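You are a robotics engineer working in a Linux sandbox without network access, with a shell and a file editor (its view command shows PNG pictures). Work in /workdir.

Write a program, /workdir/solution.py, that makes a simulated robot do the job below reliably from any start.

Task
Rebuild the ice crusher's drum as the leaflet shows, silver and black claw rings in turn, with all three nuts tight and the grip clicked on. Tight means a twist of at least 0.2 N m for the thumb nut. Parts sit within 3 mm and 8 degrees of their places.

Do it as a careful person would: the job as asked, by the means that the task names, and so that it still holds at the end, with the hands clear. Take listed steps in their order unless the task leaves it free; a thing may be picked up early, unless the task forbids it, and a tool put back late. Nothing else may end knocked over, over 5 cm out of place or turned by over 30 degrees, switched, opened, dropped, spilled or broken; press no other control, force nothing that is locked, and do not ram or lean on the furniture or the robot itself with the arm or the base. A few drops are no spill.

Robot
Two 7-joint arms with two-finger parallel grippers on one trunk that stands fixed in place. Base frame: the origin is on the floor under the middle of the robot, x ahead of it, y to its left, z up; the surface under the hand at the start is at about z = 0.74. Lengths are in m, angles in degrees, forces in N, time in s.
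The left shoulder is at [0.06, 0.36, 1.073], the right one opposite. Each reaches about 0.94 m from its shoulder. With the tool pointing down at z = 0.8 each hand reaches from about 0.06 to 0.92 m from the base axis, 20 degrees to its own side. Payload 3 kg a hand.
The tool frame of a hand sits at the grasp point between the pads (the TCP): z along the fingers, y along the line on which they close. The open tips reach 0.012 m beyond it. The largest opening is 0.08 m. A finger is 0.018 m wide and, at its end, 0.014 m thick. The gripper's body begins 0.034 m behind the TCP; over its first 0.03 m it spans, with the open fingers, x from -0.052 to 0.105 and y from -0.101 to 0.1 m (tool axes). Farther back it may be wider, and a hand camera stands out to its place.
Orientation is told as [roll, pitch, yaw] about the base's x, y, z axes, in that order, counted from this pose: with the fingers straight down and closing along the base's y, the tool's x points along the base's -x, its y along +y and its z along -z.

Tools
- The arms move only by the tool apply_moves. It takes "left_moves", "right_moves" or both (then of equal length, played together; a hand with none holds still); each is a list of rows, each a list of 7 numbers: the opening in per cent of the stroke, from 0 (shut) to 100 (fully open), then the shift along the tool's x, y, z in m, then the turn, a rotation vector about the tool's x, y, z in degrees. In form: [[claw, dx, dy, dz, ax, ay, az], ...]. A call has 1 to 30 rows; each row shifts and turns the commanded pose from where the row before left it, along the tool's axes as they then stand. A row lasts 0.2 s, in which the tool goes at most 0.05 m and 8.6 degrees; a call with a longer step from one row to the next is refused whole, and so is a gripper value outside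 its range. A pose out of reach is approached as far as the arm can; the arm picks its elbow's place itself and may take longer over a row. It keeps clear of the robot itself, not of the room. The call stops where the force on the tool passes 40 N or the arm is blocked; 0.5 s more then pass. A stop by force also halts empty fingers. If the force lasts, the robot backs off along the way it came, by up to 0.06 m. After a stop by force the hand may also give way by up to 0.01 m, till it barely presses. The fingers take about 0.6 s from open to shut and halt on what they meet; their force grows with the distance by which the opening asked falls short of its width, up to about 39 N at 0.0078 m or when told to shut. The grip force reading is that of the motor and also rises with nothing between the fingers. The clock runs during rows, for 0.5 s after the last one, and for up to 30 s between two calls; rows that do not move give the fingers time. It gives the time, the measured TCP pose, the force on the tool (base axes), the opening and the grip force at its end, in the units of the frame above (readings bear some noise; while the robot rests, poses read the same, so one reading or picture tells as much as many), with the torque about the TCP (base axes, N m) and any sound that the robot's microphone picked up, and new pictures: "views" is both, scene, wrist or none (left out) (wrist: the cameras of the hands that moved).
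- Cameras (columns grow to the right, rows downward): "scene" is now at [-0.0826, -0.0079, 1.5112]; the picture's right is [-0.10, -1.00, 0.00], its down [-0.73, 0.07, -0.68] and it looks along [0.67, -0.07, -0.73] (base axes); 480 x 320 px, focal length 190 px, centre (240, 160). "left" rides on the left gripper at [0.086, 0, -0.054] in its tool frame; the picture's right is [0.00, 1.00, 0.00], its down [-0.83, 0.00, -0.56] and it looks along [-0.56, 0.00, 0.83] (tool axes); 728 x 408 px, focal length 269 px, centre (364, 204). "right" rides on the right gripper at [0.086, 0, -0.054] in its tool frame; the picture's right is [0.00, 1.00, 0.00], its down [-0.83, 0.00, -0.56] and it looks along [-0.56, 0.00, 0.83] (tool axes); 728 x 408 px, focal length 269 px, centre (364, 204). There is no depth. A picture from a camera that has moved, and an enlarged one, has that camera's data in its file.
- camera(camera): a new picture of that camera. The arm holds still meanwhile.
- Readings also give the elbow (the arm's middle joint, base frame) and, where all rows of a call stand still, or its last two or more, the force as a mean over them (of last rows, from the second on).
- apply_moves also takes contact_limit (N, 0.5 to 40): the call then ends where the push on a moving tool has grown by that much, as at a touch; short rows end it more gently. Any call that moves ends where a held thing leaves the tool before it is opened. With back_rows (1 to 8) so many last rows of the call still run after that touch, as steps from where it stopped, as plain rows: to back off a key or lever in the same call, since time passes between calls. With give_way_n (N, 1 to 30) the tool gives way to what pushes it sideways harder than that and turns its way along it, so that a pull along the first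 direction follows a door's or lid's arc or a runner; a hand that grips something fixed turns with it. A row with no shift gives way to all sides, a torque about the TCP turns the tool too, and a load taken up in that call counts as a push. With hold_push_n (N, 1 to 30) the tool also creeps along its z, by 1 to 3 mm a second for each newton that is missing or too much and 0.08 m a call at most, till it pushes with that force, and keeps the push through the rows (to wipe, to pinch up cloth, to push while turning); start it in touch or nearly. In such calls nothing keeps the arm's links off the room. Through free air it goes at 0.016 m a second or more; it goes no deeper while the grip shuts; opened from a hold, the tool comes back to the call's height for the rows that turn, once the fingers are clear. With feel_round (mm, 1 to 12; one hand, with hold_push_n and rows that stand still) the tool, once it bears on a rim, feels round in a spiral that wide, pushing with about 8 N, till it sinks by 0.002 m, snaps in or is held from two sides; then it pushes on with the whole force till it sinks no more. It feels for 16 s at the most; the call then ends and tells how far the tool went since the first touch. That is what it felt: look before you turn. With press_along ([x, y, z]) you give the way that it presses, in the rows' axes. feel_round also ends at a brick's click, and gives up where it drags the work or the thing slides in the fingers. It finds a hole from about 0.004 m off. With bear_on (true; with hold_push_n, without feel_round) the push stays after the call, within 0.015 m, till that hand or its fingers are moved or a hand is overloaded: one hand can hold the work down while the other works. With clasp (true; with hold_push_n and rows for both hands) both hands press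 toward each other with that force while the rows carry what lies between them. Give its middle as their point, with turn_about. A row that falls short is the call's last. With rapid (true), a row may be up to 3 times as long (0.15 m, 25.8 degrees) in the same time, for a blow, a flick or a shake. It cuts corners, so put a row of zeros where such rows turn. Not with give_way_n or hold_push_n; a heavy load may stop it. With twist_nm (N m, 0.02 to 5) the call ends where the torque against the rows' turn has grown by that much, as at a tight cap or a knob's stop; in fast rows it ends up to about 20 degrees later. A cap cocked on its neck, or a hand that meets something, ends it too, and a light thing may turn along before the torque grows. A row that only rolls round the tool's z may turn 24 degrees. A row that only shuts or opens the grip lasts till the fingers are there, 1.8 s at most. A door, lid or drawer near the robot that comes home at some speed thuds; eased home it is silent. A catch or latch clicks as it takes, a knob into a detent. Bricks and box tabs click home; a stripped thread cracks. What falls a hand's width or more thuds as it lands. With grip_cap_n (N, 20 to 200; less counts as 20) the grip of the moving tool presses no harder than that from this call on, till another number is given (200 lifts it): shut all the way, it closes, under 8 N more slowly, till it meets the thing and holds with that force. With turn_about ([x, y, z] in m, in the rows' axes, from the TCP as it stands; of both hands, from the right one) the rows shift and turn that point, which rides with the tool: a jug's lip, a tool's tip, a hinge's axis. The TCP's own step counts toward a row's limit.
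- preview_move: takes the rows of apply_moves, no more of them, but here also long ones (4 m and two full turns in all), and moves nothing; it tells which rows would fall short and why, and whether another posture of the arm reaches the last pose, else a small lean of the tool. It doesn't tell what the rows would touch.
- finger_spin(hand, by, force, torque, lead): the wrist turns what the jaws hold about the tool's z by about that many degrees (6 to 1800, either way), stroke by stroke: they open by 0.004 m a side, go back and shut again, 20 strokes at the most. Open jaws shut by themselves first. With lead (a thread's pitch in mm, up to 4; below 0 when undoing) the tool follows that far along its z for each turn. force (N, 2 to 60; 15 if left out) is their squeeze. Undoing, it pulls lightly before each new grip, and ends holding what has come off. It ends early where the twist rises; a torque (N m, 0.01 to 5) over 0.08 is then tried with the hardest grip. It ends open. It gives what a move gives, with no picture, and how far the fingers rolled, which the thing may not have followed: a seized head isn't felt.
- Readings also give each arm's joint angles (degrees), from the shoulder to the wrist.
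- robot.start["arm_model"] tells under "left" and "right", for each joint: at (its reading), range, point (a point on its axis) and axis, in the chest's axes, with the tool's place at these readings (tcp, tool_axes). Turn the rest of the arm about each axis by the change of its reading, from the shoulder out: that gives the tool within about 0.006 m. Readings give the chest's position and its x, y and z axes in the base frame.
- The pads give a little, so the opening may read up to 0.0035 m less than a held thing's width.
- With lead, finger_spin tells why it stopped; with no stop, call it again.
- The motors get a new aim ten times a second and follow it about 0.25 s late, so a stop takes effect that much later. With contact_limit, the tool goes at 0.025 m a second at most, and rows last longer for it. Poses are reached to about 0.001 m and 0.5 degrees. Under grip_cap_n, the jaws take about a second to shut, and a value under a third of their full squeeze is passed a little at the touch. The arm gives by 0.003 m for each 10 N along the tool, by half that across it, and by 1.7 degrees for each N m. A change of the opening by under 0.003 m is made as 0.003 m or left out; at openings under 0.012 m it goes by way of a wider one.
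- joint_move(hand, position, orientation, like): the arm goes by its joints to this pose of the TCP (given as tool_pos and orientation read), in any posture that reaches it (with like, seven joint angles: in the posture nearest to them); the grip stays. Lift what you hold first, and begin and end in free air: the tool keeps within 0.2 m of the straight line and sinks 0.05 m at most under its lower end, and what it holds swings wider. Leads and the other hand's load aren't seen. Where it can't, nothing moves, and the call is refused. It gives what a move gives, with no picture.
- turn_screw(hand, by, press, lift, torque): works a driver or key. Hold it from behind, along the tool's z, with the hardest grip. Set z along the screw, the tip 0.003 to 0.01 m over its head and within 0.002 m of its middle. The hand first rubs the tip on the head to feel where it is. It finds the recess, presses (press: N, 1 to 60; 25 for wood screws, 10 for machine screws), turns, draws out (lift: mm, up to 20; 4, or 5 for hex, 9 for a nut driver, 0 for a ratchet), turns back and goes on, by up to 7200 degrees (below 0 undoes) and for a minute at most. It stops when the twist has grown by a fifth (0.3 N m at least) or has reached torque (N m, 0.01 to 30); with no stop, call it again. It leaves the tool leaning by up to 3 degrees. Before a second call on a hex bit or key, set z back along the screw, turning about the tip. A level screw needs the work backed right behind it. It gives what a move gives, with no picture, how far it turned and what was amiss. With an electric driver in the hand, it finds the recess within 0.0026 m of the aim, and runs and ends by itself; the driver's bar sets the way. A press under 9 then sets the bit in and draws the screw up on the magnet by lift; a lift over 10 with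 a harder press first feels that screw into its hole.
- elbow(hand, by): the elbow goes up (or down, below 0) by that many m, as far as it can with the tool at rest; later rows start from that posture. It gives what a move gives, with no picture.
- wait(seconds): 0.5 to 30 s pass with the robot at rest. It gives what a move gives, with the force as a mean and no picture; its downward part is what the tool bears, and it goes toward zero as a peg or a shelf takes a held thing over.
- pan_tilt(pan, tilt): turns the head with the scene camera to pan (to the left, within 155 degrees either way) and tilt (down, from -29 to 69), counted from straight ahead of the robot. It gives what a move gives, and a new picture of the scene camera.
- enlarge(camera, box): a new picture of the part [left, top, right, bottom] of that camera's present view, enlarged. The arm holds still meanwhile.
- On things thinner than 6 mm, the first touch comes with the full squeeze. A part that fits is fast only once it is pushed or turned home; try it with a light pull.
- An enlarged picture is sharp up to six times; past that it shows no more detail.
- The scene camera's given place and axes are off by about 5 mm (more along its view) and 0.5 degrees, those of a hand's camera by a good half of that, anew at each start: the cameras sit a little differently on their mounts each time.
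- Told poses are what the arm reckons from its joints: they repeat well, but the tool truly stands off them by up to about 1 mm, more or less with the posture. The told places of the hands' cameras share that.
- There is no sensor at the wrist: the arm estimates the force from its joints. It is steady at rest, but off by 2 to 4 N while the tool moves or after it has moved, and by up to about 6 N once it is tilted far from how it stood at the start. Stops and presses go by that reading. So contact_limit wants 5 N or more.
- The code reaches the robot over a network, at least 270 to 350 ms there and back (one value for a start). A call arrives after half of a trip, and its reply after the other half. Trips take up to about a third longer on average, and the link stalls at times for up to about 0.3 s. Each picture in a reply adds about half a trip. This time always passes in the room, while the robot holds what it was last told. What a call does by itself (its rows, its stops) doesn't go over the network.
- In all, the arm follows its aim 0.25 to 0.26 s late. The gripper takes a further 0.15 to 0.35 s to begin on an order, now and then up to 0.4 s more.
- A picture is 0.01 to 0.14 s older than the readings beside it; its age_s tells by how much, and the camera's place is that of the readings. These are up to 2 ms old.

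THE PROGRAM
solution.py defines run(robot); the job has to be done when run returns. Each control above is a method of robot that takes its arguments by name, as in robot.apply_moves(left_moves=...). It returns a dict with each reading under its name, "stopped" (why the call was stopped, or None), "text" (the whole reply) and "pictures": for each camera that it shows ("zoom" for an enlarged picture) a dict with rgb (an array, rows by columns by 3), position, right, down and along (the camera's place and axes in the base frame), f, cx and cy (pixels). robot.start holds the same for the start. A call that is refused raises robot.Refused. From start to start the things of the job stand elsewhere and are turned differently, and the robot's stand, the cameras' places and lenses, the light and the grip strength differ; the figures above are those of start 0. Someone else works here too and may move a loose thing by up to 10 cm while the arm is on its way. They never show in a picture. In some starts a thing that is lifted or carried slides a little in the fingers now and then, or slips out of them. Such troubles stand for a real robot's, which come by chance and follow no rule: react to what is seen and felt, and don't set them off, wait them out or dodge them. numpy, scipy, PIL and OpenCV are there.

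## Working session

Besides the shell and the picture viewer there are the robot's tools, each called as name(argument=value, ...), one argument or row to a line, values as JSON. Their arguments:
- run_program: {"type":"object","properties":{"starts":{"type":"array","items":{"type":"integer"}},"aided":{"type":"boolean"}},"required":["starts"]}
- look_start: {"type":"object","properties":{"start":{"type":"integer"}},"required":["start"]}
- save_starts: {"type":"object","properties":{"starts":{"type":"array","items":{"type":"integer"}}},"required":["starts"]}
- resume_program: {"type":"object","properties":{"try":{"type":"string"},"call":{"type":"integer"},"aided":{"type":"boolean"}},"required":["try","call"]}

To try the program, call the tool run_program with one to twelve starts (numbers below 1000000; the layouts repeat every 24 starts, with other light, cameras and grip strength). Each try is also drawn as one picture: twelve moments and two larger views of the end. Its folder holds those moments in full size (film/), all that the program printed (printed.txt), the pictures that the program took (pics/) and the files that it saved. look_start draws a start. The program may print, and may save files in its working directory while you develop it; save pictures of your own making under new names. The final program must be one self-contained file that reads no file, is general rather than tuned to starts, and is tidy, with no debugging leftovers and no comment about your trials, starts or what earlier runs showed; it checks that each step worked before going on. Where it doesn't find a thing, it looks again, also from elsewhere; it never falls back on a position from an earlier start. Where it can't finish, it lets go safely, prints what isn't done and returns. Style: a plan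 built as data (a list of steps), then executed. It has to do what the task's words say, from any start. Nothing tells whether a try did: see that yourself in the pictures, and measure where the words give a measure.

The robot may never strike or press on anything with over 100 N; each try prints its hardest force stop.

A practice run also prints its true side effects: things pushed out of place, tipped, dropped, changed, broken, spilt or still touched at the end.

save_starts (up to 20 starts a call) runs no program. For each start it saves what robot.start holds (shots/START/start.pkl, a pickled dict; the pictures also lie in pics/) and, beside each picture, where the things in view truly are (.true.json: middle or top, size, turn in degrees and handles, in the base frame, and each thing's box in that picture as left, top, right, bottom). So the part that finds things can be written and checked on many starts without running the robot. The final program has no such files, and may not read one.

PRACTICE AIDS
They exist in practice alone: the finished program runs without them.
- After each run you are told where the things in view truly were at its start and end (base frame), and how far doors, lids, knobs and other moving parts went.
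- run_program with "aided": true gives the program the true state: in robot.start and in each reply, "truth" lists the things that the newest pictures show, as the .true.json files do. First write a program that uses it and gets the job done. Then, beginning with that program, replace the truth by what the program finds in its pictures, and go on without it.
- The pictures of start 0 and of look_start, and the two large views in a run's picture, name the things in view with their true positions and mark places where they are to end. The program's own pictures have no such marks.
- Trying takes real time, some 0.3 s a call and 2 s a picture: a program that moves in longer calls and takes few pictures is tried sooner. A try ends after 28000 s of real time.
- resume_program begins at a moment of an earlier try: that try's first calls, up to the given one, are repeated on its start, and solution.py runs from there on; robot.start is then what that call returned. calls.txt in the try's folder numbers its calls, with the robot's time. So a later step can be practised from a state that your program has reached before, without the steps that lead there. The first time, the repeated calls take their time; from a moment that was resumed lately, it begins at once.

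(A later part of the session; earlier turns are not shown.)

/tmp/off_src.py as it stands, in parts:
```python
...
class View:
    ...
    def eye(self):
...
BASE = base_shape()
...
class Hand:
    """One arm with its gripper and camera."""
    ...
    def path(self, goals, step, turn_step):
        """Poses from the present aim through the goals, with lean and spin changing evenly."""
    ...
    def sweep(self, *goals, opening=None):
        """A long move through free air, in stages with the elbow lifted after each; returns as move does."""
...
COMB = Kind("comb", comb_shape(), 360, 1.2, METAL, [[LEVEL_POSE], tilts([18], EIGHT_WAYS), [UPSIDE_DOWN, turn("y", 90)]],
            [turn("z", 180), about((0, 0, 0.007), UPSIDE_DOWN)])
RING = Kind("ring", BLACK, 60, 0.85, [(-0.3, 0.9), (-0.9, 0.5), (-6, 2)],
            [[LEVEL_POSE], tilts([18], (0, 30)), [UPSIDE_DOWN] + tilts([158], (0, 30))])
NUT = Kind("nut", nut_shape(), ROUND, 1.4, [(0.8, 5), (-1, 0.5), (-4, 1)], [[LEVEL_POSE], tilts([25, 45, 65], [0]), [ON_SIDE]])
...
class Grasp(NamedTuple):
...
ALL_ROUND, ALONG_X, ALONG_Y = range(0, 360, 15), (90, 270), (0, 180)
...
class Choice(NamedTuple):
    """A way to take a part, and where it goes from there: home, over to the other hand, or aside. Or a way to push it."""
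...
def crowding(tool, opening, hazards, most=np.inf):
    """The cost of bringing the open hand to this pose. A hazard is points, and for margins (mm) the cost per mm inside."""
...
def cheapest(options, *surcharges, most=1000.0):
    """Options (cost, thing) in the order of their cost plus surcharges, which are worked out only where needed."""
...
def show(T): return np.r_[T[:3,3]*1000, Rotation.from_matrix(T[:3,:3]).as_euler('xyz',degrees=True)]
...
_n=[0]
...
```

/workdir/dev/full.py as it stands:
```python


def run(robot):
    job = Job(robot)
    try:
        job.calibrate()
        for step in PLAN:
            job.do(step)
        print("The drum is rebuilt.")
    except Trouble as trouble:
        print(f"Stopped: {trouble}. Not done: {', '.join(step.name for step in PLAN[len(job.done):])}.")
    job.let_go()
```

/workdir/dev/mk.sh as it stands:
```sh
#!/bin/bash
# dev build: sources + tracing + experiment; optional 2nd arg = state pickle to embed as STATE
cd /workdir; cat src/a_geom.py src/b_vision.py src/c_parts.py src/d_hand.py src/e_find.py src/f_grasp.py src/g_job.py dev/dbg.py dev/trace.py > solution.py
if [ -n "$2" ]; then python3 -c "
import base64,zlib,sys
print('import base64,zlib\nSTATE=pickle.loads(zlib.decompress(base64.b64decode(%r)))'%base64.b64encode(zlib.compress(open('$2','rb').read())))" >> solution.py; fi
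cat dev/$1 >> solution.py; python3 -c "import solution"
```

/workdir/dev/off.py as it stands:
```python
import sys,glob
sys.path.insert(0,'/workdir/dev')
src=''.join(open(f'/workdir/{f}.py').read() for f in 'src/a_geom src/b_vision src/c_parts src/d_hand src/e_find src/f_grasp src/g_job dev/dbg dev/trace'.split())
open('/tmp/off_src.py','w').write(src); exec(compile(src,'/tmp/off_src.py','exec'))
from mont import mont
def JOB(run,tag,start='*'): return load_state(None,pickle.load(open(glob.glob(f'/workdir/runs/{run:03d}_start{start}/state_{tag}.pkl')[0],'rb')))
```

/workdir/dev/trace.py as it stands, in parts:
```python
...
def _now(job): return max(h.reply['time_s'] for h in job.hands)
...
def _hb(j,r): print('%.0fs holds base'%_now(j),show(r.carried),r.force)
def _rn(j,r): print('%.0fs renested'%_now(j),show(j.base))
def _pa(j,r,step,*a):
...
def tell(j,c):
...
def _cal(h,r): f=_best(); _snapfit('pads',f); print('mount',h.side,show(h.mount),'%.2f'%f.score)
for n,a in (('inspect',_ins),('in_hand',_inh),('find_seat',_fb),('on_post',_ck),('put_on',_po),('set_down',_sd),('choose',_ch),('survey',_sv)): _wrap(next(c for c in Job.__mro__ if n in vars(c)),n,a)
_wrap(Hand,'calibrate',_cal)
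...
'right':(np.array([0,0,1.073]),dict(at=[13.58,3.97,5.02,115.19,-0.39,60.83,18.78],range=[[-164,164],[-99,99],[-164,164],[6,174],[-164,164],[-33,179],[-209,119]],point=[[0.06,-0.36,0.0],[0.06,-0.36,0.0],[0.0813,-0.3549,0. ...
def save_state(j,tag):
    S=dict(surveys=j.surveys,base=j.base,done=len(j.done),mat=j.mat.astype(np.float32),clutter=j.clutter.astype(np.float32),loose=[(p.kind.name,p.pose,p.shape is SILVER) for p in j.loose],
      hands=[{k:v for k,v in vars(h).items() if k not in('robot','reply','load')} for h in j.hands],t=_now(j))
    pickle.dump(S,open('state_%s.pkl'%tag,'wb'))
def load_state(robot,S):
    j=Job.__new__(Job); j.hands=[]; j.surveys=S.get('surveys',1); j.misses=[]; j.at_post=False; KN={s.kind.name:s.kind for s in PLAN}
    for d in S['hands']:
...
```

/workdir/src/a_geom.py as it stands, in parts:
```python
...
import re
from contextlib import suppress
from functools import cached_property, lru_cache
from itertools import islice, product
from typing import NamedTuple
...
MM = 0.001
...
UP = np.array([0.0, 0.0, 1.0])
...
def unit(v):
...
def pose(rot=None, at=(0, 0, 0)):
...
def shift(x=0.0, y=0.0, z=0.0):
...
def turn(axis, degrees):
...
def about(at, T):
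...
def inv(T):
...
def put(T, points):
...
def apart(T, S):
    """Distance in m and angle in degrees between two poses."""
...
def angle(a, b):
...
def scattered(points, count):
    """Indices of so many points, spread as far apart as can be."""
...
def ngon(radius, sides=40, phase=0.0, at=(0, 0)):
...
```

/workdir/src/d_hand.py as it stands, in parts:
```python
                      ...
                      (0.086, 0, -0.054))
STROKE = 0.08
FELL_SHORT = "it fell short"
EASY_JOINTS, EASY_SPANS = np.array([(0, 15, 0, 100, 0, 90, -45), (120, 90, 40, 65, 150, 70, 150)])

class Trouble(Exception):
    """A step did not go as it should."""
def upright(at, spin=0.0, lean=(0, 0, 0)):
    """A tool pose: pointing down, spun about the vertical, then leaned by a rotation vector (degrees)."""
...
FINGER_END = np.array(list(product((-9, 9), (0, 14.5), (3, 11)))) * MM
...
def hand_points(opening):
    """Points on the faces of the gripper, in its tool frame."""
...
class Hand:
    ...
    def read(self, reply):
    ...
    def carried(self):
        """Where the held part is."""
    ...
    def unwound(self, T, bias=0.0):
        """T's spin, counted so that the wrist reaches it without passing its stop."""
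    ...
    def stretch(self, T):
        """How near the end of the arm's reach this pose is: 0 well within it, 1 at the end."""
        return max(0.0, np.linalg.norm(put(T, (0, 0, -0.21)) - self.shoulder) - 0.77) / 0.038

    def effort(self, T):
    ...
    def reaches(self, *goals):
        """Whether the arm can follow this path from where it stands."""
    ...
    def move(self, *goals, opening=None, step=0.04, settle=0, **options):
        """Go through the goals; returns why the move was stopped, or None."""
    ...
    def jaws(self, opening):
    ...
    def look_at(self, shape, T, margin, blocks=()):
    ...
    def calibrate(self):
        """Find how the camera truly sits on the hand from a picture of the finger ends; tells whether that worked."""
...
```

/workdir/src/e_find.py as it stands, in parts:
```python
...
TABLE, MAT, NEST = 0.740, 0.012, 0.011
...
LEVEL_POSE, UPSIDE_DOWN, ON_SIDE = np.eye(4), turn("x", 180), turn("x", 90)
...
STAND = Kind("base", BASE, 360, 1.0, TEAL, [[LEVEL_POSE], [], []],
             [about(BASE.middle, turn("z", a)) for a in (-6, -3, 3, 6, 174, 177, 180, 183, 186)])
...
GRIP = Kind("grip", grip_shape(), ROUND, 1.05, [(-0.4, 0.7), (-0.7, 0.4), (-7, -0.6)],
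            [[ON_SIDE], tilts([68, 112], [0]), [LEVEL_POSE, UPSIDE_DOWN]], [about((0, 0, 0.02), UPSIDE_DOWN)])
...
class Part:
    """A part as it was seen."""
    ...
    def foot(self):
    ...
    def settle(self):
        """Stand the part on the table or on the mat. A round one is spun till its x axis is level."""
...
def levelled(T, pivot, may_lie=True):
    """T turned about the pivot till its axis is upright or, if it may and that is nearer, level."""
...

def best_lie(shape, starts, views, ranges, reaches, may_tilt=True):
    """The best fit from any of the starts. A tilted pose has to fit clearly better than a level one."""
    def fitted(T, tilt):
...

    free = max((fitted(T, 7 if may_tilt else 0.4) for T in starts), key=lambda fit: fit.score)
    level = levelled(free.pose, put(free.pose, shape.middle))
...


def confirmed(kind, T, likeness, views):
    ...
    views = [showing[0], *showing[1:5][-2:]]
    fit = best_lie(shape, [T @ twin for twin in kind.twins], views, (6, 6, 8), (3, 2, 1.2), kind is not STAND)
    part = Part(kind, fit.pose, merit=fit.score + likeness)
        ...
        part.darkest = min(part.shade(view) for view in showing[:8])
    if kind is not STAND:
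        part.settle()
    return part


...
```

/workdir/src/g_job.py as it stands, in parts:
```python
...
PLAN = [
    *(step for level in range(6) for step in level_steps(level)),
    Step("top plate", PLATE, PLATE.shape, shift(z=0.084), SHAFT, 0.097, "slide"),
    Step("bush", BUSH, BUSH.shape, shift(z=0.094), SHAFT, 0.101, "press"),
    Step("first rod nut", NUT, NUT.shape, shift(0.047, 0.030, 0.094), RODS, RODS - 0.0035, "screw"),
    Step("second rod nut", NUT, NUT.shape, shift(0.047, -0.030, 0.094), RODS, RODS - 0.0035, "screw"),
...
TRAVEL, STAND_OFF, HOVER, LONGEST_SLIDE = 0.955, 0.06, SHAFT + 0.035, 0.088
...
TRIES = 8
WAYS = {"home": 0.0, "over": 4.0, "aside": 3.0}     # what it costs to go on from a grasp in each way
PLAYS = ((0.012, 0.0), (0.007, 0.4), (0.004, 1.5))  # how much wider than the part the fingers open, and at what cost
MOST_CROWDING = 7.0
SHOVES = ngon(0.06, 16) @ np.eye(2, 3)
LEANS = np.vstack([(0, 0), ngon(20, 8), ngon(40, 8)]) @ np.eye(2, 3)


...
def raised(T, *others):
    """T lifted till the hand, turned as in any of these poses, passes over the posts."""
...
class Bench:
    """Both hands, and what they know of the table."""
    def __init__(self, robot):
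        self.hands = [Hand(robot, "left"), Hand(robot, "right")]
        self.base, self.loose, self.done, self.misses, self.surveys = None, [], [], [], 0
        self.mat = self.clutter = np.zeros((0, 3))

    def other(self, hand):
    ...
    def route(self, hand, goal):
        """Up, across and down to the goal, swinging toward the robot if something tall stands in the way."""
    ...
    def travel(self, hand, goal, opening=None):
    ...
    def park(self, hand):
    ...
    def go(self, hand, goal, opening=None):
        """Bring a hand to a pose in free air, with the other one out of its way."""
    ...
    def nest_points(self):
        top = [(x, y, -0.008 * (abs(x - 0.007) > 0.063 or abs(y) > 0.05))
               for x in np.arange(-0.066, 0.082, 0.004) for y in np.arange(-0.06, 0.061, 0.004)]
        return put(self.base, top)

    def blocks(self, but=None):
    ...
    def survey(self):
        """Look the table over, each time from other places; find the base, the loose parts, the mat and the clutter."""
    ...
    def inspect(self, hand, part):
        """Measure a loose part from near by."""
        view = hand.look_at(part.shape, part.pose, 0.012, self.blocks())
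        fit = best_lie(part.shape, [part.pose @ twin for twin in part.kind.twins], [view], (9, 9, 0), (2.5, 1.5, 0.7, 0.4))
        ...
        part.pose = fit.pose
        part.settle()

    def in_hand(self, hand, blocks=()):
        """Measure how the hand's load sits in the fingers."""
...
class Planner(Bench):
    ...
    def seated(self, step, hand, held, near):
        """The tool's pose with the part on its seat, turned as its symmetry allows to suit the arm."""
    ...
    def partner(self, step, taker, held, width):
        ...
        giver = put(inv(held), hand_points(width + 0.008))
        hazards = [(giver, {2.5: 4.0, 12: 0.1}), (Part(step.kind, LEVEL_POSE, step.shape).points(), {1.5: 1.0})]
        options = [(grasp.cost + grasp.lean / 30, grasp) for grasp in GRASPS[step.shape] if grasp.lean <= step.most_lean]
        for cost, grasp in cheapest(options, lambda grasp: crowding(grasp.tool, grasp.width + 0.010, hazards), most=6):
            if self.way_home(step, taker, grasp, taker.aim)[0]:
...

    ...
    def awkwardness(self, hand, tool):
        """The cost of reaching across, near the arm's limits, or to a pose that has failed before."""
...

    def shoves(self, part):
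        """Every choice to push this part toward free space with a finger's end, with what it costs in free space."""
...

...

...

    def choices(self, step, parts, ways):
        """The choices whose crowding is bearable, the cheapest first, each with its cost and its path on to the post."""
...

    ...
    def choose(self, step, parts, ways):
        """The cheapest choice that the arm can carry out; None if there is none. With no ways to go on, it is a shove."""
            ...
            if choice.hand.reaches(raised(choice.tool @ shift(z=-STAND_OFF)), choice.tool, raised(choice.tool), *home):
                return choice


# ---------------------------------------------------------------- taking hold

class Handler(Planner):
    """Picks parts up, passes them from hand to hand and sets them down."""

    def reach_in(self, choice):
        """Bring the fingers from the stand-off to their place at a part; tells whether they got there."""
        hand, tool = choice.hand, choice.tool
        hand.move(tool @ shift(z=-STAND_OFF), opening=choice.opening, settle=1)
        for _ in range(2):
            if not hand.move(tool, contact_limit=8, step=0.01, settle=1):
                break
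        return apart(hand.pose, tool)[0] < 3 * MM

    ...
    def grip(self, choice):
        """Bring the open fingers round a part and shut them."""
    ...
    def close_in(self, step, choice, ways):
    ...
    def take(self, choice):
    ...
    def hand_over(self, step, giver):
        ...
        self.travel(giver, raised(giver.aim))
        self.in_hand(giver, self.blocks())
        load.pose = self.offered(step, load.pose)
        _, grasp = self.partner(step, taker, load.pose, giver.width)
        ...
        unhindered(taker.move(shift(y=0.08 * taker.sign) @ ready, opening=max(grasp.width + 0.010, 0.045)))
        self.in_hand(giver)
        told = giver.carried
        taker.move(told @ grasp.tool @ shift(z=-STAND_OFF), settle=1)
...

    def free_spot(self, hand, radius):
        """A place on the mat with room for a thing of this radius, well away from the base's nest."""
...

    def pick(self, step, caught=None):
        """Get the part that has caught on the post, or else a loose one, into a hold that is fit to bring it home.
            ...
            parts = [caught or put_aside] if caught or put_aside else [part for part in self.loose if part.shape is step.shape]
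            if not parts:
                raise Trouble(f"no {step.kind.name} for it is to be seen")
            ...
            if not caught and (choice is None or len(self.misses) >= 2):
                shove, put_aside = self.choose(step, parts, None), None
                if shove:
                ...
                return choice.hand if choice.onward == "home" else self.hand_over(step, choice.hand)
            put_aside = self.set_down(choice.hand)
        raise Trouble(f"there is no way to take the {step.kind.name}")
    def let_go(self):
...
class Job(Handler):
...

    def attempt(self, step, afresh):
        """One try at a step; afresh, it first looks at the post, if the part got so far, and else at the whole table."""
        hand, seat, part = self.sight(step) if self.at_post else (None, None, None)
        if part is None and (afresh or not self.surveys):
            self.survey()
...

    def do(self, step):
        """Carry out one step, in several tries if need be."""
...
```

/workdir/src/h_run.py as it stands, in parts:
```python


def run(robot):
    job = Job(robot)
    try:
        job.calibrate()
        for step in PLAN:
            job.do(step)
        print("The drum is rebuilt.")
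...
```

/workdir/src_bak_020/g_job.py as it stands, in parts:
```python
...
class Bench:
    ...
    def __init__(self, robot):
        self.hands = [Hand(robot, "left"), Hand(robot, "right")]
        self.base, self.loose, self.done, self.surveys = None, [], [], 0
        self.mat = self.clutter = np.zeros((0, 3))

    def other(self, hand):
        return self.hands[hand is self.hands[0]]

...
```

View /workdir/dev/m.png

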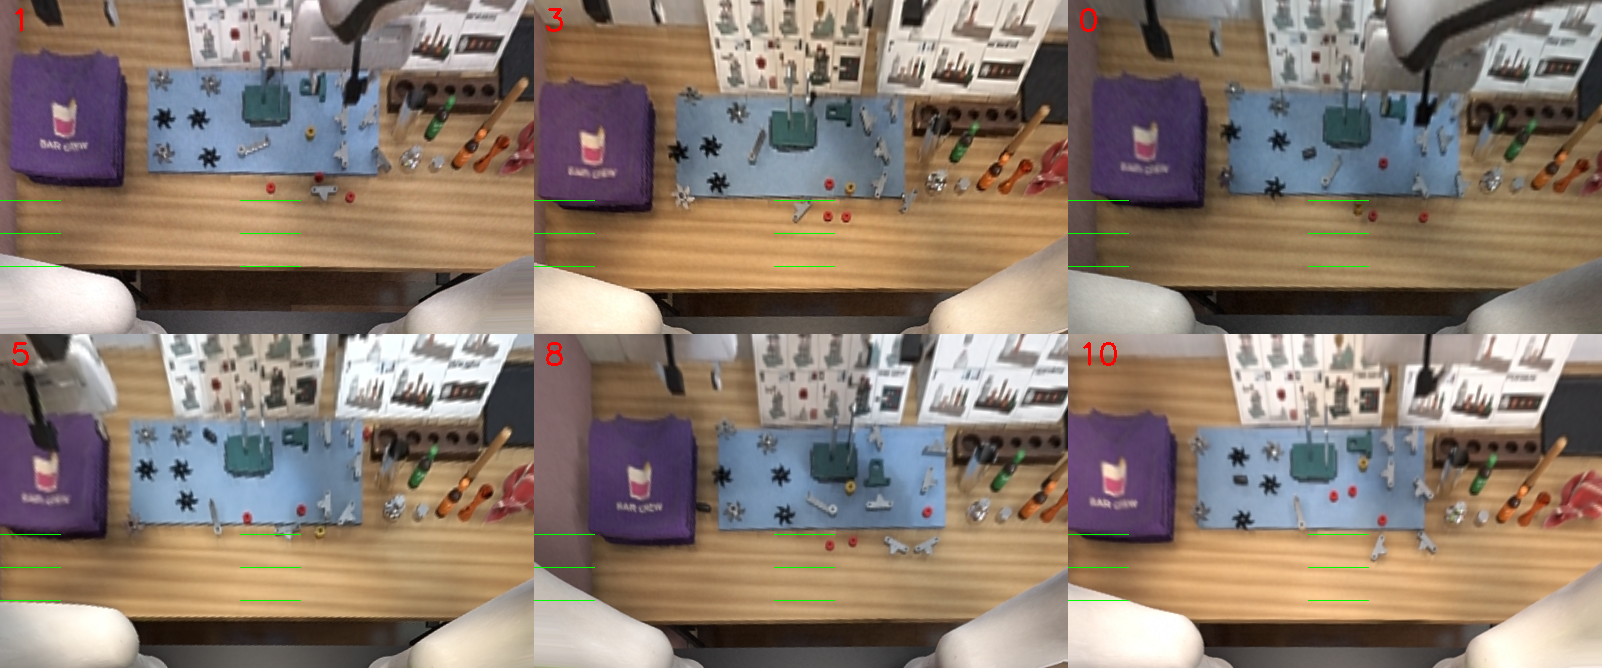

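```bash
cd /workdir && python3 - <<'E'
import re
def sub(f,a,b,n=1):
    s=open(f).read(); assert s.count(a)>=1,(f,a[:60]); assert n!=1 or s.count(a)==1,(f,a[:60],s.count(a)); open(f,'w').write(s.replace(a,b))
G='src/g_job.py'
sub('src/a_geom.py','from contextlib import suppress\n','from contextlib import suppress\nfrom copy import copy\n')
sub(G,'''SHOVES = ngon(0.06, 16) @ np.eye(2, 3)
LEANS = np.vstack([(0, 0), ngon(20, 8), ngon(40, 8)]) @ np.eye(2, 3)
''','''SHOVES = np.vstack([ngon(0.06, 16), ngon(0.03, 16)]) @ np.eye(2, 3)
LEANS = np.vstack([(0, 0), *(ngon(lean, 8 + lean // 2, lean) for lean in range(5, 51, 5))]) @ np.eye(2, 3)
''')
sub(G,'''        self.base, self.loose, self.done, self.misses, self.surveys = None, [], [], [], 0
''','''        self.base, self.loose, self.done, self.surveys = None, [], [], 0
        self.nest = None        # where the base belongs, while it stands elsewhere
        self.misses = []        # the poses at which the fingers failed in this step
        self.at_post = False    # whether this step's part has been brought to its post
''')
sub(G,'''        top = [(x, y, -0.008 * (abs(x - 0.007) > 0.063 or abs(y) > 0.05))
               for x in np.arange(-0.066, 0.082, 0.004) for y in np.arange(-0.06, 0.061, 0.004)]
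        return put(self.base, top)
''','''        top = [(x, y, -0.008 * (abs(x - 0.007) > 0.063 or abs(y) > 0.05 or self.nest is not None))
               for x in np.arange(-0.066, 0.082, 0.004) for y in np.arange(-0.06, 0.061, 0.004)]
        return put(self.base if self.nest is None else self.nest, top)
''')
sub(G,'''hand.look_at(part.shape, part.pose, 0.012, self.blocks())''','''hand.look_at(part.shape, part.pose, 0.012, [] if part.kind is STAND else self.blocks())''')
s=open(G).read()
a=s.index('    def shoves(self, part):'); b=s.index('    def choices(self')
s=s[:a]+'''    def pushes(self, part):
        """The shifts that bring this part no nearer to tall things, each with its cost."""
        points, on_table = part.points()[::5, :2], part.foot[2] < TABLE + MAT / 2
        posts = put(self.base, [(0, 0, 0), (0.047, 0.03, 0), (0.047, -0.03, 0)])
        tall = [cKDTree(things[:, :2]) for things in (posts, self.clutter)]
        kerbs = cKDTree(np.vstack([self.nest_points(), self.clutter, self.mat[:len(self.mat) * on_table]])[:, :2])

        def drawback(push):
            blocked = [(kerbs.query(points + t * push[:2])[0] < 3.5 * MM).mean() for t in np.linspace(0, 1, 7)]
            room = [min(tree.query((part.middle + push)[:2])[0], 0.14) for tree in tall]
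            return 40 * (max(blocked) - blocked[0]) + 60 * (0.28 - sum(room))

        return [(drawback(push), push) for push in SHOVES if drawback(push) < drawback(0 * push) + 0.05]

    def shoves(self, part):
        """Choices to push this part with a finger's end, roughly clear of all else, with what they cost in free space."""
        points, middle, floor = part.points()[::5], part.middle, part.foot[2]
        things, skyline = np.vstack([self.mat, *(points for points, _ in self.hazards(part)[:2])]), np.full((120, 120), TABLE)
        cells = lambda spots: tuple(np.clip((spots - middle)[:, :2] / 0.005 + 60, 0, 119).astype(int).T)
        np.maximum.at(skyline, cells(things), things[:, 2])
        tilted = Rotation.from_rotvec(LEANS, degrees=True).as_matrix()
        turns = (tilted[:, None] @ [upright((0, 0, 0), spin)[:3, :3] for spin in range(0, 360, 10)]).reshape(-1, 3, 3)
        rises = np.resize([rise for rise in (0.003, 0.008, 0.013) if rise < np.ptp(points[:, 2]) - 0.005], len(turns))
        for opening, side in ((0.0, 1), (STROKE, 1), (STROKE, -1)):
            ends, probes = (FINGER_END + (0, opening / 2, 0)) * (1, side, 1) @ turns.transpose(0, 2, 1), hand_points(opening)
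            probes, centres = probes[scattered(probes, 150)], ends.mean(1)
            for (cost, push), hand in product(self.pushes(part), self.hands):
                way = unit(push)
                behind = ((points - middle) @ way)[np.abs((points - middle) @ np.cross(UP, way)) < 0.014].min() - 0.005
                at = middle - centres + np.outer(behind - ((ends - centres[:, None]) @ way).max(1), way)
                at[:, 2] = floor + rises - ends[..., 2].min(1)
                free = np.flatnonzero(np.linalg.norm(at - WRIST * turns[..., 2] - hand.shoulder, axis=1) < REACH)
                for probe, moved in product(probes, (0 * push, push)):
                    spots = at[free] + turns[free] @ probe + moved
                    free = free[spots[:, 2] > skyline[cells(spots)] + 1 * MM]
                for k in free[:60]:
                    tool = pose(turns[k], at[k])
                    choice = Choice(part, hand, Grasp(inv(part.pose) @ tool, opening, 0, 0, ()), 0, 0, "shove", push)
                    yield cost + 100 * rises[k] + angle(tool[:3, 2], -UP) / 25 + self.awkwardness(hand, tool), choice

'''+s[b:]
s=s.replace('''                return choice


# ---------------------------------------------------------------- taking hold''','''                return choice

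    def hemmed_in(self):
        """The loose parts by the base that could not be taken in their turn, each with its step."""
        later, nest, found = copy(self), cKDTree(self.nest_points()[:, :2]), []
        later.base, later.nest = self.base if self.nest is None else self.nest, None
        for part in self.loose:
            if nest.query(part.middle[:2])[0] < 0.08:
                number = max(number for number, step in enumerate(PLAN) if step.shape is part.shape)
                later.done, later.loose = PLAN[:number], [part]
                if next(later.choices(PLAN[number], [part], WAYS), None) is None:
                    found.append((PLAN[number], part))
        return found


# ---------------------------------------------------------------- taking hold''')
s=s.replace('''        self.in_hand(giver, self.blocks())
        load.pose''','''        self.in_hand(giver)
        load.pose''')
a=s.index('    def free_spot(self'); b=s.index('    def pick(self')
s=s[:a]+'''    def free_spot(self, hand):
        """A place with room for the hand's load, well away from the nest: on the mat or, for the base, in front of it."""
        nest, ground, radius = self.nest_points(), self.mat, hand.load.shape.radius
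        if hand.load.kind is STAND:
            ground, radius = ground[ground[:, 0] < ground[:, 0].min() + 0.2] - (0.2, 0, MAT), 0.08
        things = np.vstack([part.points()[::3] for part in self.loose] + [self.clutter, nest])
        spots, on_ground = ground[::7], cKDTree(ground[:, :2])
        off_edge = np.max([on_ground.query(spots[:, :2] + side)[0] for side in ngon(radius + 0.01, 8)], axis=0)
        room = np.minimum(cKDTree(things[:, :2]).query(spots[:, :2])[0], radius + 0.05)
        from_nest = np.minimum(np.linalg.norm(spots - nest.mean(0), axis=1), radius + 0.17)
        from_arm = np.linalg.norm(spots[:, :2] - (0.55, 0.1 * hand.sign), axis=1)
        return spots[(room + 0.3 * from_nest - 2 * off_edge - 0.1 * from_arm).argmax()]

    def set_down(self, hand):
        """Put what the hand holds on a free place, as level as the hand allows. Returns that part."""
        kind, shape = hand.load.kind, hand.load.shape
        self.travel(hand, hand.rest if hand.offering else raised(hand.aim))
        with suppress(Trouble):
            self.in_hand(hand)
        spot, options = self.free_spot(hand), []
        for spin, lean in product(range(0, 360, 30), range(-45, 46, 15)):
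            part = Part(kind, upright(spot, spin) @ turn("y", lean) @ hand.load.pose, shape)
            part.pose = shift(*spot - (*part.middle[:2], part.foot[2])) @ part.pose
            tilt, tool = apart(levelled(part.pose, spot, kind is GRIP), part.pose)[1], part.pose @ inv(hand.load.pose)
            swing = abs(hand.unwound(tool) - hand.unwound(hand.aim))
            options.append((tilt / 12 + abs(lean) / 45 + swing / 300 + hand.effort(tool), tool))
        hazards = self.hazards(part)
        tools = cheapest(options, lambda tool: crowding(tool, hand.width + 0.012, hazards[kind is STAND:3] + hazards[4:]))
        tool = next((T for _, T in tools if hand.reaches(raised(T), T)), None)
        if tool is None:
            raise Trouble(f"there is no place for the {kind.name}")
        self.go(hand, shift(z=0.04) @ tool)
        for _ in range(2):
            if hand.holding and hand.pose[2, 3] > tool[2, 3] + 3 * MM:
                hand.move(shift(z=-3 * MM) @ tool, contact_limit=7, step=0.004, settle=1)
        part.pose = hand.carried
        part.pose = levelled(part.pose, part.foot, kind is GRIP)
        part.settle()
        if kind is STAND:
            self.base = part.pose
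        else:
            self.loose.append(part)
        self.release(hand)
        return part

    @staticmethod
    def release(hand):
        hand.jaws(hand.width + 0.012)
        hand.move(hand.aim @ shift(z=-STAND_OFF), step=0.02)

    def hold_base(self):
        """Take the bare base by the square of its shaft, and measure that hold. Returns the hand."""
        base, hand = Part(STAND, self.base), self.hands[int(self.nest_points()[:, 1].mean() < 0)]
        choices = [Choice(base, hand, Grasp(upright((0, 0, 0.12), a), 8.3 * MM, 0, 0, ()), 0, 0.016, "aside") for a in ALONG_X]
        choice = min(choices, key=lambda choice: hand.effort(choice.tool))
        self.go(hand, choice.tool @ shift(z=-STAND_OFF), 0.045)
        self.inspect(hand, base)
        self.grip(choice)
        self.in_hand(hand)
        if self.nest is None:
            self.nest = levelled(hand.carried, hand.carried[:3, 3])
        hand.move(shift(z=0.02) @ hand.aim, step=0.005)
        return hand

    def nestle(self, hover):
        """Put the base back into its nest. One corner dips in first and is drawn against the two cleats beside it."""
        hand, dipped = self.hold_base(), about((BASE.high[0], *BASE.low[1:]), turn("x", 4) @ turn("y", 2.5))
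        self.go(hand, shift(z=0.012) @ self.nest @ inv(hand.load.pose))
        self.in_hand(hand)
        way = [((-2, 4, 9), dipped), ((-2, 4, hover), dipped), ((-2, -3, hover), dipped), ((1, -3, hover), dipped),
               ((1, -3, hover), LEVEL_POSE), ((0.5, -1, -1), LEVEL_POSE)]
        hand.move(*(self.nest @ shift(*np.array(at) * MM) @ tilt @ inv(hand.load.pose) for at, tilt in way),
                  step=0.002, contact_limit=20, settle=1)
        self.in_hand(hand)
        if not np.less(apart(hand.carried, self.nest), (2.2 * MM, 1.5)).all():
            raise Trouble("the base has not gone back into its nest")
        self.base, self.nest = self.nest, None
        self.release(hand)

    def make_room(self, tries):
        """While the posts are bare, bring out the parts that the drum would hem in, if need be with the base set aside."""
        self.survey()
        for step, part in self.hemmed_in():
            choice = self.choose(step, [part], ASIDE)
            if choice is None and self.nest is None:
                self.set_down(self.hold_base())
                choice = self.choose(step, [part], ASIDE)
            if choice and tries < TRIES / 2:
                choice = self.close_in(step, choice, ASIDE)
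                self.take(choice)
                self.set_down(choice.hand)
        if self.nest is not None:
            self.nestle(1 + (tries + 1) % 3)

'''+s[b:]
a=s.index('    def pick(self'); b=s.index('            if not parts:')
s=s[:a]+'''    def pick(self, step, part=None):
        """Get this part, or else the best loose one, into a hold that is fit to bring it home. Returns the hand."""
        caught = part is not None and part not in self.loose
        ways = HOME if caught else WAYS
        for _ in range(6):
            parts = [part] if part else [loose for loose in self.loose if loose.shape is step.shape]
'''+s[b:]
s=s.replace("shove, put_aside = self.choose(step, parts, None), None","shove, part = self.choose(step, parts, None), None").replace("put_aside = self.set_down(choice.hand)","part = self.set_down(choice.hand)")
s=s.replace('''PLAYS = ((0.012''','''HOME, ASIDE = {"home": 0.0}, {"aside": 0.0}
PLAYS = ((0.012''')
s=s.replace('''    def attempt(self, step, afresh):
        """One try at a step; afresh, it first looks at the post, if the part got so far, and else at the whole table."""''','''    def attempt(self, step, tries):
        """One try at a step. A later try first looks at the post, if the part got so far, and else at the whole table."""''')
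s=s.replace("if part is None and (afresh or not self.surveys):","if part is None and tries:")
a=s.index('    def do(self, step):')
s=s[:a]+'''    def persist(self, name, work):
        """Do a piece of work, in several tries if need be."""
        self.misses, self.at_post = [], False
        for hand in self.hands:
            hand.clicked = False
        for tries in range(TRIES):
            try:
                return work(tries)
            except (Trouble, ValueError, IndexError, cv2.error) as trouble:
                print(f"{name}: {trouble}")
                self.let_go()
        raise Trouble(f"{name} failed {TRIES} times")

    def do(self, step):
        self.persist(step.name, lambda tries: self.attempt(step, tries))
        self.done.append(step)
'''
open(G,'w').write(s)
sub('src/d_hand.py','''STROKE = 0.08
''','''STROKE = 0.08
WRIST, REACH = 0.21, 0.808      # how far the wrist is behind the TCP, and how far it gets from the shoulder
''')
sub('src/d_hand.py',"put(T, (0, 0, -0.21)) - self.shoulder) - 0.77) / 0.038","put(T, (0, 0, -WRIST)) - self.shoulder) - REACH + 0.038) / 0.038")
sub('src/h_run.py','''        job.calibrate()
''','''        job.calibrate()
        job.persist("making room", job.make_room)
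''')
F='src/e_find.py'
sub(F,'(3, 2, 1.2), kind is not STAND)','(3, 2, 1.2))')
sub(F,'''    if kind is not STAND:
        part.settle()
''','''    part.settle()
''')
sub(F,'def best_lie(shape, starts, views, ranges, reaches, may_tilt=True):','def best_lie(shape, starts, views, ranges, reaches):')
sub(F,'fitted(T, 7 if may_tilt else 0.4)','fitted(T, 0.4 if shape is BASE and T is not starts[0] else 7)')
sub('dev/trace.py','j.misses=[]; j.at_post=False;','j.misses=[]; j.at_post=False; j.nest=S.get("nest");')
sub('dev/trace.py','S=dict(surveys','S=dict(nest=j.nest,surveys')
sub('dev/trace.py',"('set_down',_sd),","('set_down',_sd),('hold_base',_hb),('nestle',_rn),")
sub('dev/trace.py',"def _rn(j,r):","def _rn(j,r,*a):")
E
cp src/h_run.py dev/full.py; dev/mk.sh full.py; cd dev; cat > t31.py <<'E'
from off import *
def LAY(n): return load_state(None,pickle.load(open(f'/workdir/dev/lay/{n}/state_00.pkl','rb')))
for n,k in ((1,18),(3,18),(5,17)):
    j=LAY(n); step=PLAN[k]; j.done=PLAN[:k]
    parts=[p for p in j.loose if p.shape is step.shape]
    if k==17: parts=[min(parts,key=lambda p:np.linalg.norm(p.middle[:2]-(0.777,-0.283)))]
    j.loose=parts; print('layout',n,show(j.base),show(parts[0].pose),parts[0].middle*1000)
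    t=time.time()
    for c,ch,_ in islice(j.choices(step,parts,None),3): print('  %.1f'%c,tell(j,ch),'%.0fs'%(time.time()-t))
    print('%.0fs'%(time.time()-t))
for n in range(12):
    t=time.time(); print(n,[(s.name,np.round(p.middle*1000)) for s,p in LAY(n).hemmed_in()],'%.0fs'%(time.time()-t))
E
python3 t31.py
```

```text
layout 1 [756.63  16.01 768.33   0.24   0.1  -89.94] [ 851.94   -9.69  762.98   89.93   -0.   -138.01] [838.56   5.18 763.01]
1s
layout 3 [709.01  15.6  764.49  -0.09   0.07 -89.95] [ 814.79  -54.05  762.85   88.08    0.   -119.12] [797.32 -44.32 763.52]
  14.9 right shove at [ 806. -121.  771.] spin 10 [-0.  0.] in part [ 63.   9. -24.] lean 0 skew 0 w 80 open 80 crowd 1.5 [ 0. 60.  0.] 1s
  17.1 right shove at [805. -61. 769.] spin 10 [ 4. -3.] in part [11.  6.  5.] lean 0 skew 0 w 80 open 80 crowd 2.3 [ -0. -30.   0.] 1s
  17.1 right shove at [ 806. -121.  770.] spin 10 [1. 5.] in part [ 63.   8. -25.] lean 0 skew 0 w 80 open 80 crowd 1.5 [ 0. 60.  0.] 1s
1s
layout 5 [708.32  66.64 766.7    0.16   0.14 -89.79] [ 776.55 -282.25  746.34   30.32    0.      1.12] [ 776.61 -285.28  751.52]
0s
0 [] 200s
1 [('grip', array([839.,   5., 763.]))] 18s
2 [] 10s
3 [('grip', array([797., -44., 764.]))] 19s
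4 [] 16s
5 [] 18s
6 [] 2s
7 [] 1s
8 [] 2s
9 [] 1s
10 [] 2s
11 [] 1s
```

```bash
cd /workdir/dev; cat > t35.py <<'E'
from off import *
import cProfile,pstats
def LAY(n): return load_state(None,pickle.load(open(f'/workdir/dev/lay/{n}/state_00.pkl','rb')))
j=LAY(5); k=17; j.done=PLAN[:k]; p=min([p for p in j.loose if p.kind is NUT],key=lambda p:np.linalg.norm(p.middle[:2]-(0.777,-0.283))); j.loose=[p]
print([(round(c,1),tuple(np.round(s[:2]*1000))) for c,s in j.pushes(p)]); O=list(j.shoves(p)); print(len(O))
H=j.hazards(p)
out=sorted(((sum(k:=[crowding(c.tool,c.opening,[h]) for h in H]),np.array(k),i) for i,(_,c) in enumerate(O[::5])),key=lambda o:o[0])
for o in out[:4]: print(o[1],tell(j,O[::5][o[2]][1]))
j=LAY(0); cProfile.run('j.hemmed_in()','/tmp/p'); pstats.Stats('/tmp/p').sort_stats('cumtime').print_stats(14)
E
python3 t35.py | cut -c1-250
```

```text
[]
0
Tue Dec 29 18:22:52 2026    /tmp/p

         15511071 function calls (15511002 primitive calls) in 228.976 seconds

   Ordered by: cumulative time
   List reduced from 167 to 14 due to restriction <14>

   ncalls  tottime  percall  cumtime  percall filename:lineno(function)
        1    0.000    0.000  228.976  228.976 {built-in method builtins.exec}
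        1    0.000    0.000  228.975  228.975 <string>:1(<module>)
        1    0.006    0.006  228.975  228.975 /tmp/off_src.py:1502(hemmed_in)
        8    0.015    0.002  228.967   28.621 /tmp/off_src.py:1460(choices)
        4    0.000    0.000  228.963   57.241 {built-in method builtins.next}
     77/8    0.320    0.004  227.276   28.409 /tmp/off_src.py:1112(cheapest)
     1942    0.011    0.000  227.190    0.117 /tmp/off_src.py:1464(once)
    76632    0.443    0.000  226.072    0.003 /tmp/off_src.py:1103(crowding)
   154157   70.648    0.000  225.229    0.001 /tmp/off_src.py:498(clearance)
      176    0.000    0.000  222.859    1.266 /tmp/off_src.py:1492(<lambda>)
      180    0.002    0.000  222.859    1.238 /tmp/off_src.py:1479(onward)
       63    0.067    0.001  222.783    3.536 /tmp/off_src.py:1385(partner)
    74352    0.112    0.000  221.916    0.003 /tmp/off_src.py:1390(<lambda>)
  1902776  139.611    0.000  139.611    0.000 {method 'reduce' of 'numpy.ufunc' objects}
```

```bash
cd /workdir && python3 - <<'E'
def sub(f,a,b):
    s=open(f).read(); assert s.count(a)==1,(f,a[:60],s.count(a)); open(f,'w').write(s.replace(a,b))
G='src/g_job.py'
sub(G,'for things in (posts, self.clutter)]','for things in (posts, self.clutter[self.clutter[:, 2] > TABLE + 0.04])]')
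sub(G,'''"""The shifts that bring this part no nearer to tall things, each with its cost."""''','''"""The better shifts to get this part away from tall things without meeting a kerb, each with its cost."""''')
sub(G,'''        return [(drawback(push), push) for push in SHOVES if drawback(push) < drawback(0 * push) + 0.05]
''','''        return sorted(((drawback(push), push) for push in SHOVES), key=lambda option: option[0])[:len(SHOVES) // 2]
''')
sub(G,'''        hazards = [(giver, {2.5: 4.0, 12: 0.1}), (Part(step.kind, LEVEL_POSE, step.shape).points(), {1.5: 1.0})]
''','''        hazards = [(giver[::37], {1: 9.0}), (giver, {2.5: 4.0, 12: 0.1}),
                   (Part(step.kind, LEVEL_POSE, step.shape).points()[::3], {1.5: 1.0})]
''')
sub(G,'crowding(grasp.tool, grasp.width + 0.010, hazards), most=6)','crowding(grasp.tool, grasp.width + 0.010, hazards, 6), most=6)')
sub(G,'''        for opening, side in ((0.0, 1), (STROKE, 1), (STROKE, -1)):
            ends''','''        pushes = self.pushes(part)
        for opening, side in ((0.0, 1), (STROKE, 1), (STROKE, -1)):
            ends''')
sub(G,'in product(self.pushes(part), self.hands)','in product(pushes, self.hands)')
E
cd dev; python3 t35.py | cut -c1-600 | head -24
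```

```text
[(np.float64(6.9), (np.float64(-30.0), np.float64(0.0))), (np.float64(8.4), (np.float64(-60.0), np.float64(0.0))), (np.float64(8.9), (np.float64(30.0), np.float64(0.0))), (np.float64(16.7), (np.float64(28.0), np.float64(-11.0))), (np.float64(21.8), (np.float64(-28.0), np.float64(11.0))), (np.float64(24.9), (np.float64(28.0), np.float64(11.0))), (np.float64(26.1), (np.float64(-28.0), np.float64(-11.0))), (np.float64(27.1), (np.float64(55.0), np.float64(-23.0))), (np.float64(29.7), (np.float64(21.0), np.float64(-21.0))), (np.float64(30.3), (np.float64(42.0), np.float64(-42.0))), (np.float64(39.0
2942
[0. 0. 0. 0. 0. 0.] left shove at [ 752. -267.  769.] spin 110 [-38. -25.] in part [-24.  26.  12.] lean 0 skew 0 w 0 open 0 crowd 0.0 [ 28. -11.   0.]
[0. 0. 0. 0. 0. 0.] right shove at [ 749. -268.  767.] spin 170 [ 7. -7.] in part [-27.  23.  10.] lean 0 skew 0 w 0 open 0 crowd 0.0 [ 55. -23.   0.]
[0. 0. 0. 0. 0. 0.] left shove at [ 788. -240.  790.] spin 110 [-28. -41.] in part [12. 59. 16.] lean 0 skew 0 w 80 open 80 crowd 0.0 [ 21. -21.   0.]
[0. 0. 0. 0. 0. 0.] left shove at [ 777. -224.  778.] spin 140 [-20. -46.] in part [ 1. 66. -2.] lean 0 skew 0 w 80 open 80 crowd 0.0 [ 42. -42.   0.]
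Tue Dec 29 18:28:25 2026    /tmp/p

         10465513 function calls (10465444 primitive calls) in 17.945 seconds

   Ordered by: cumulative time
   List reduced from 167 to 14 due to restriction <14>

   ncalls  tottime  percall  cumtime  percall filename:lineno(function)
        1    0.000    0.000   17.945   17.945 {built-in method builtins.exec}
        1    0.000    0.000   17.945   17.945 <string>:1(<module>)
        1    0.006    0.006   17.945   17.945 /tmp/off_src.py:1504(hemmed_in)
        8    0.013    0.002   17.937    2.242 /tmp/off_src.py:1462(choices)
        4    0.000    0.000   17.932    4.483 {built-in method builtins.next}
     77/8    0.139    0.002   16.221    2.028 /tmp/off_src.py:1112(cheapest)
     1942    0.010    0.000   16.174    0.008 /tmp/off_src.py:1466(once)
    76632    0.234    0.000   15.473    0.000 /tmp/off_src.py:1103(crowding)
    80950    5.257    0.000   14.961    0.000 /tmp/off_src.py:498(clearance)
      176    0.000    0.000   11.701    0.066 /tmp/off_src.py:1494(<lambda>)
```

```bash
cd /workdir && python3 - <<'E'
def sub(f,a,b):
    s=open(f).read(); assert s.count(a)==1,(f,a[:60],s.count(a)); open(f,'w').write(s.replace(a,b))
G='src/g_job.py'
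sub(G,'''            return 40 * (max(blocked) - blocked[0]) + 60 * (0.28 - sum(room))

        return sorted(((drawback(push), push) for push in SHOVES), key=lambda option: option[0])[:len(SHOVES) // 2]
''','''            return 40 * (max(blocked) - blocked[0]) + 60 * (0.28 - sum(room)) + 25 * (push[0] + 0.06)

        costs = [drawback(push) for push in SHOVES]
        return [(cost, push) for cost, push in zip(costs, SHOVES) if cost < min(costs) + 7]
''')
E
cat >> dev/trace.py <<'E'
_truth=[]; _call=Hand.call
def _cl(h,control,**a):
    r=_call(h,control,**a)
    if control=='camera' and r.get('truth'): _truth.append(r['truth'])
    return r
Hand.call=_cl
_fp2=_fp
def find_parts(views,wanted,known=()):
    _n[0]+=1
    pickle.dump(dict(views=[(cv2.imencode('.png',v.rgb)[1],v.camera,v.told,v.f,v.centre) for v in views],truth=_truth[-len(views):],wanted={k.name:n for k,n in wanted.items()},
        state=_state(_job[0])),open('d%03d_views.pkl'%_n[0],'wb'))
    return _fp2(views,wanted,known)
_job=[None]; _srv=Bench.survey
def _srv2(j,*a,**k): _job[0]=j; return _srv(j,*a,**k)
Bench.survey=_srv2
E
python3 - <<'E'
s=open('/workdir/dev/trace.py').read()
s=s.replace('''def save_state(j,tag):
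    S=dict(''','''def save_state(j,tag): pickle.dump(_state(j),open('state_%s.pkl'%tag,'wb'))
def _state(j):
    return dict(''').replace('''    pickle.dump(S,open('state_%s.pkl'%tag,'wb'))
''','')
open('/workdir/dev/trace.py','w').write(s)
E
cat > dev/e11.py <<'E'
# stress test: drop parts on the way to the post, survey, take them again
def run(robot):
    job=Job(robot); job.calibrate(); job.persist("making room",job.make_room); save_state(job,'00')
    rng=np.random.default_rng(int(robot.start['left_tool_pos'][1]*1e4)%1000)
    dropped=[]
    def drop(step,part):
        job.misses=[]
        try:
            hand=job.pick(step,part)
            tool=job.seated(step,hand,hand.load.pose,hand.pose); goal=shift(z=HOVER-step.seat[2,3]-step.shape.low[2])@tool
            job.park(job.other(hand)); u=rng.uniform()
            if hand.offering or u<0.45: job.go(hand,goal); hand.move(shift(*rng.normal(size=2)*0.02)@hand.aim)
            else:
                P=hand.path(job.route(hand,goal),0.02,8); hand.sweep(P[min(len(P)-1,int(rng.uniform(0.1,0.6)*len(P)))]) if u>0.8 else hand.sweep(raised(hand.aim))
            print('DROP',step.name,show(hand.carried)); hand.jaws(STROKE); hand.move(hand.aim,settle=5)
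        except Trouble as t: print('TROUBLE',step.name,t)
        job.let_go()
    for rnd in range(6):
        if _now(job)>1150: break
        if rnd in (1,3):
            try:
                for step in PLAN[len(job.done):len(job.done)+2]: job.do(step)
            except Trouble as t: print('STOPPED',t)
        todo=PLAN[len(job.done):]
        stepof=lambda p: next(s for s in todo if s.shape is p.shape)
        pool=[p for p in job.loose if any(s.shape is p.shape for s in todo)]
        odd=sorted((p for p in pool if any(p is q for q in dropped)),key=lambda p:-(angle(p.pose[:3,2],UP)>8)-(np.linalg.norm(p.middle[:2]-job.base[:2,3])<0.11))[:2]
        rest=[p for p in pool if p not in odd]; w=np.array([3. if p.kind in(RING,COMB) else 2. for p in rest])
        for p in odd+[rest[i] for i in rng.choice(len(rest),4-len(odd),replace=False,p=w/w.sum())]:
            if p in job.loose:
                print('TAKE',p.kind.name,show(p.pose)); drop(stepof(p),p)
        before=list(job.loose); job.survey()
        dropped=[p for p in job.loose if not any(q.kind is p.kind and apart(q.pose,p.pose)[0]<0.004 for q in before)]
        for p in dropped: print('  NEW',p.kind.name,show(p.pose),'%.2f'%p.merit)
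        print('  COUNT',len(job.loose),'of',len(PLAN)-len(job.done)); save_state(job,'r%d'%rnd)
E
dev/mk.sh e11.py && echo ok
```

```text
ok
```

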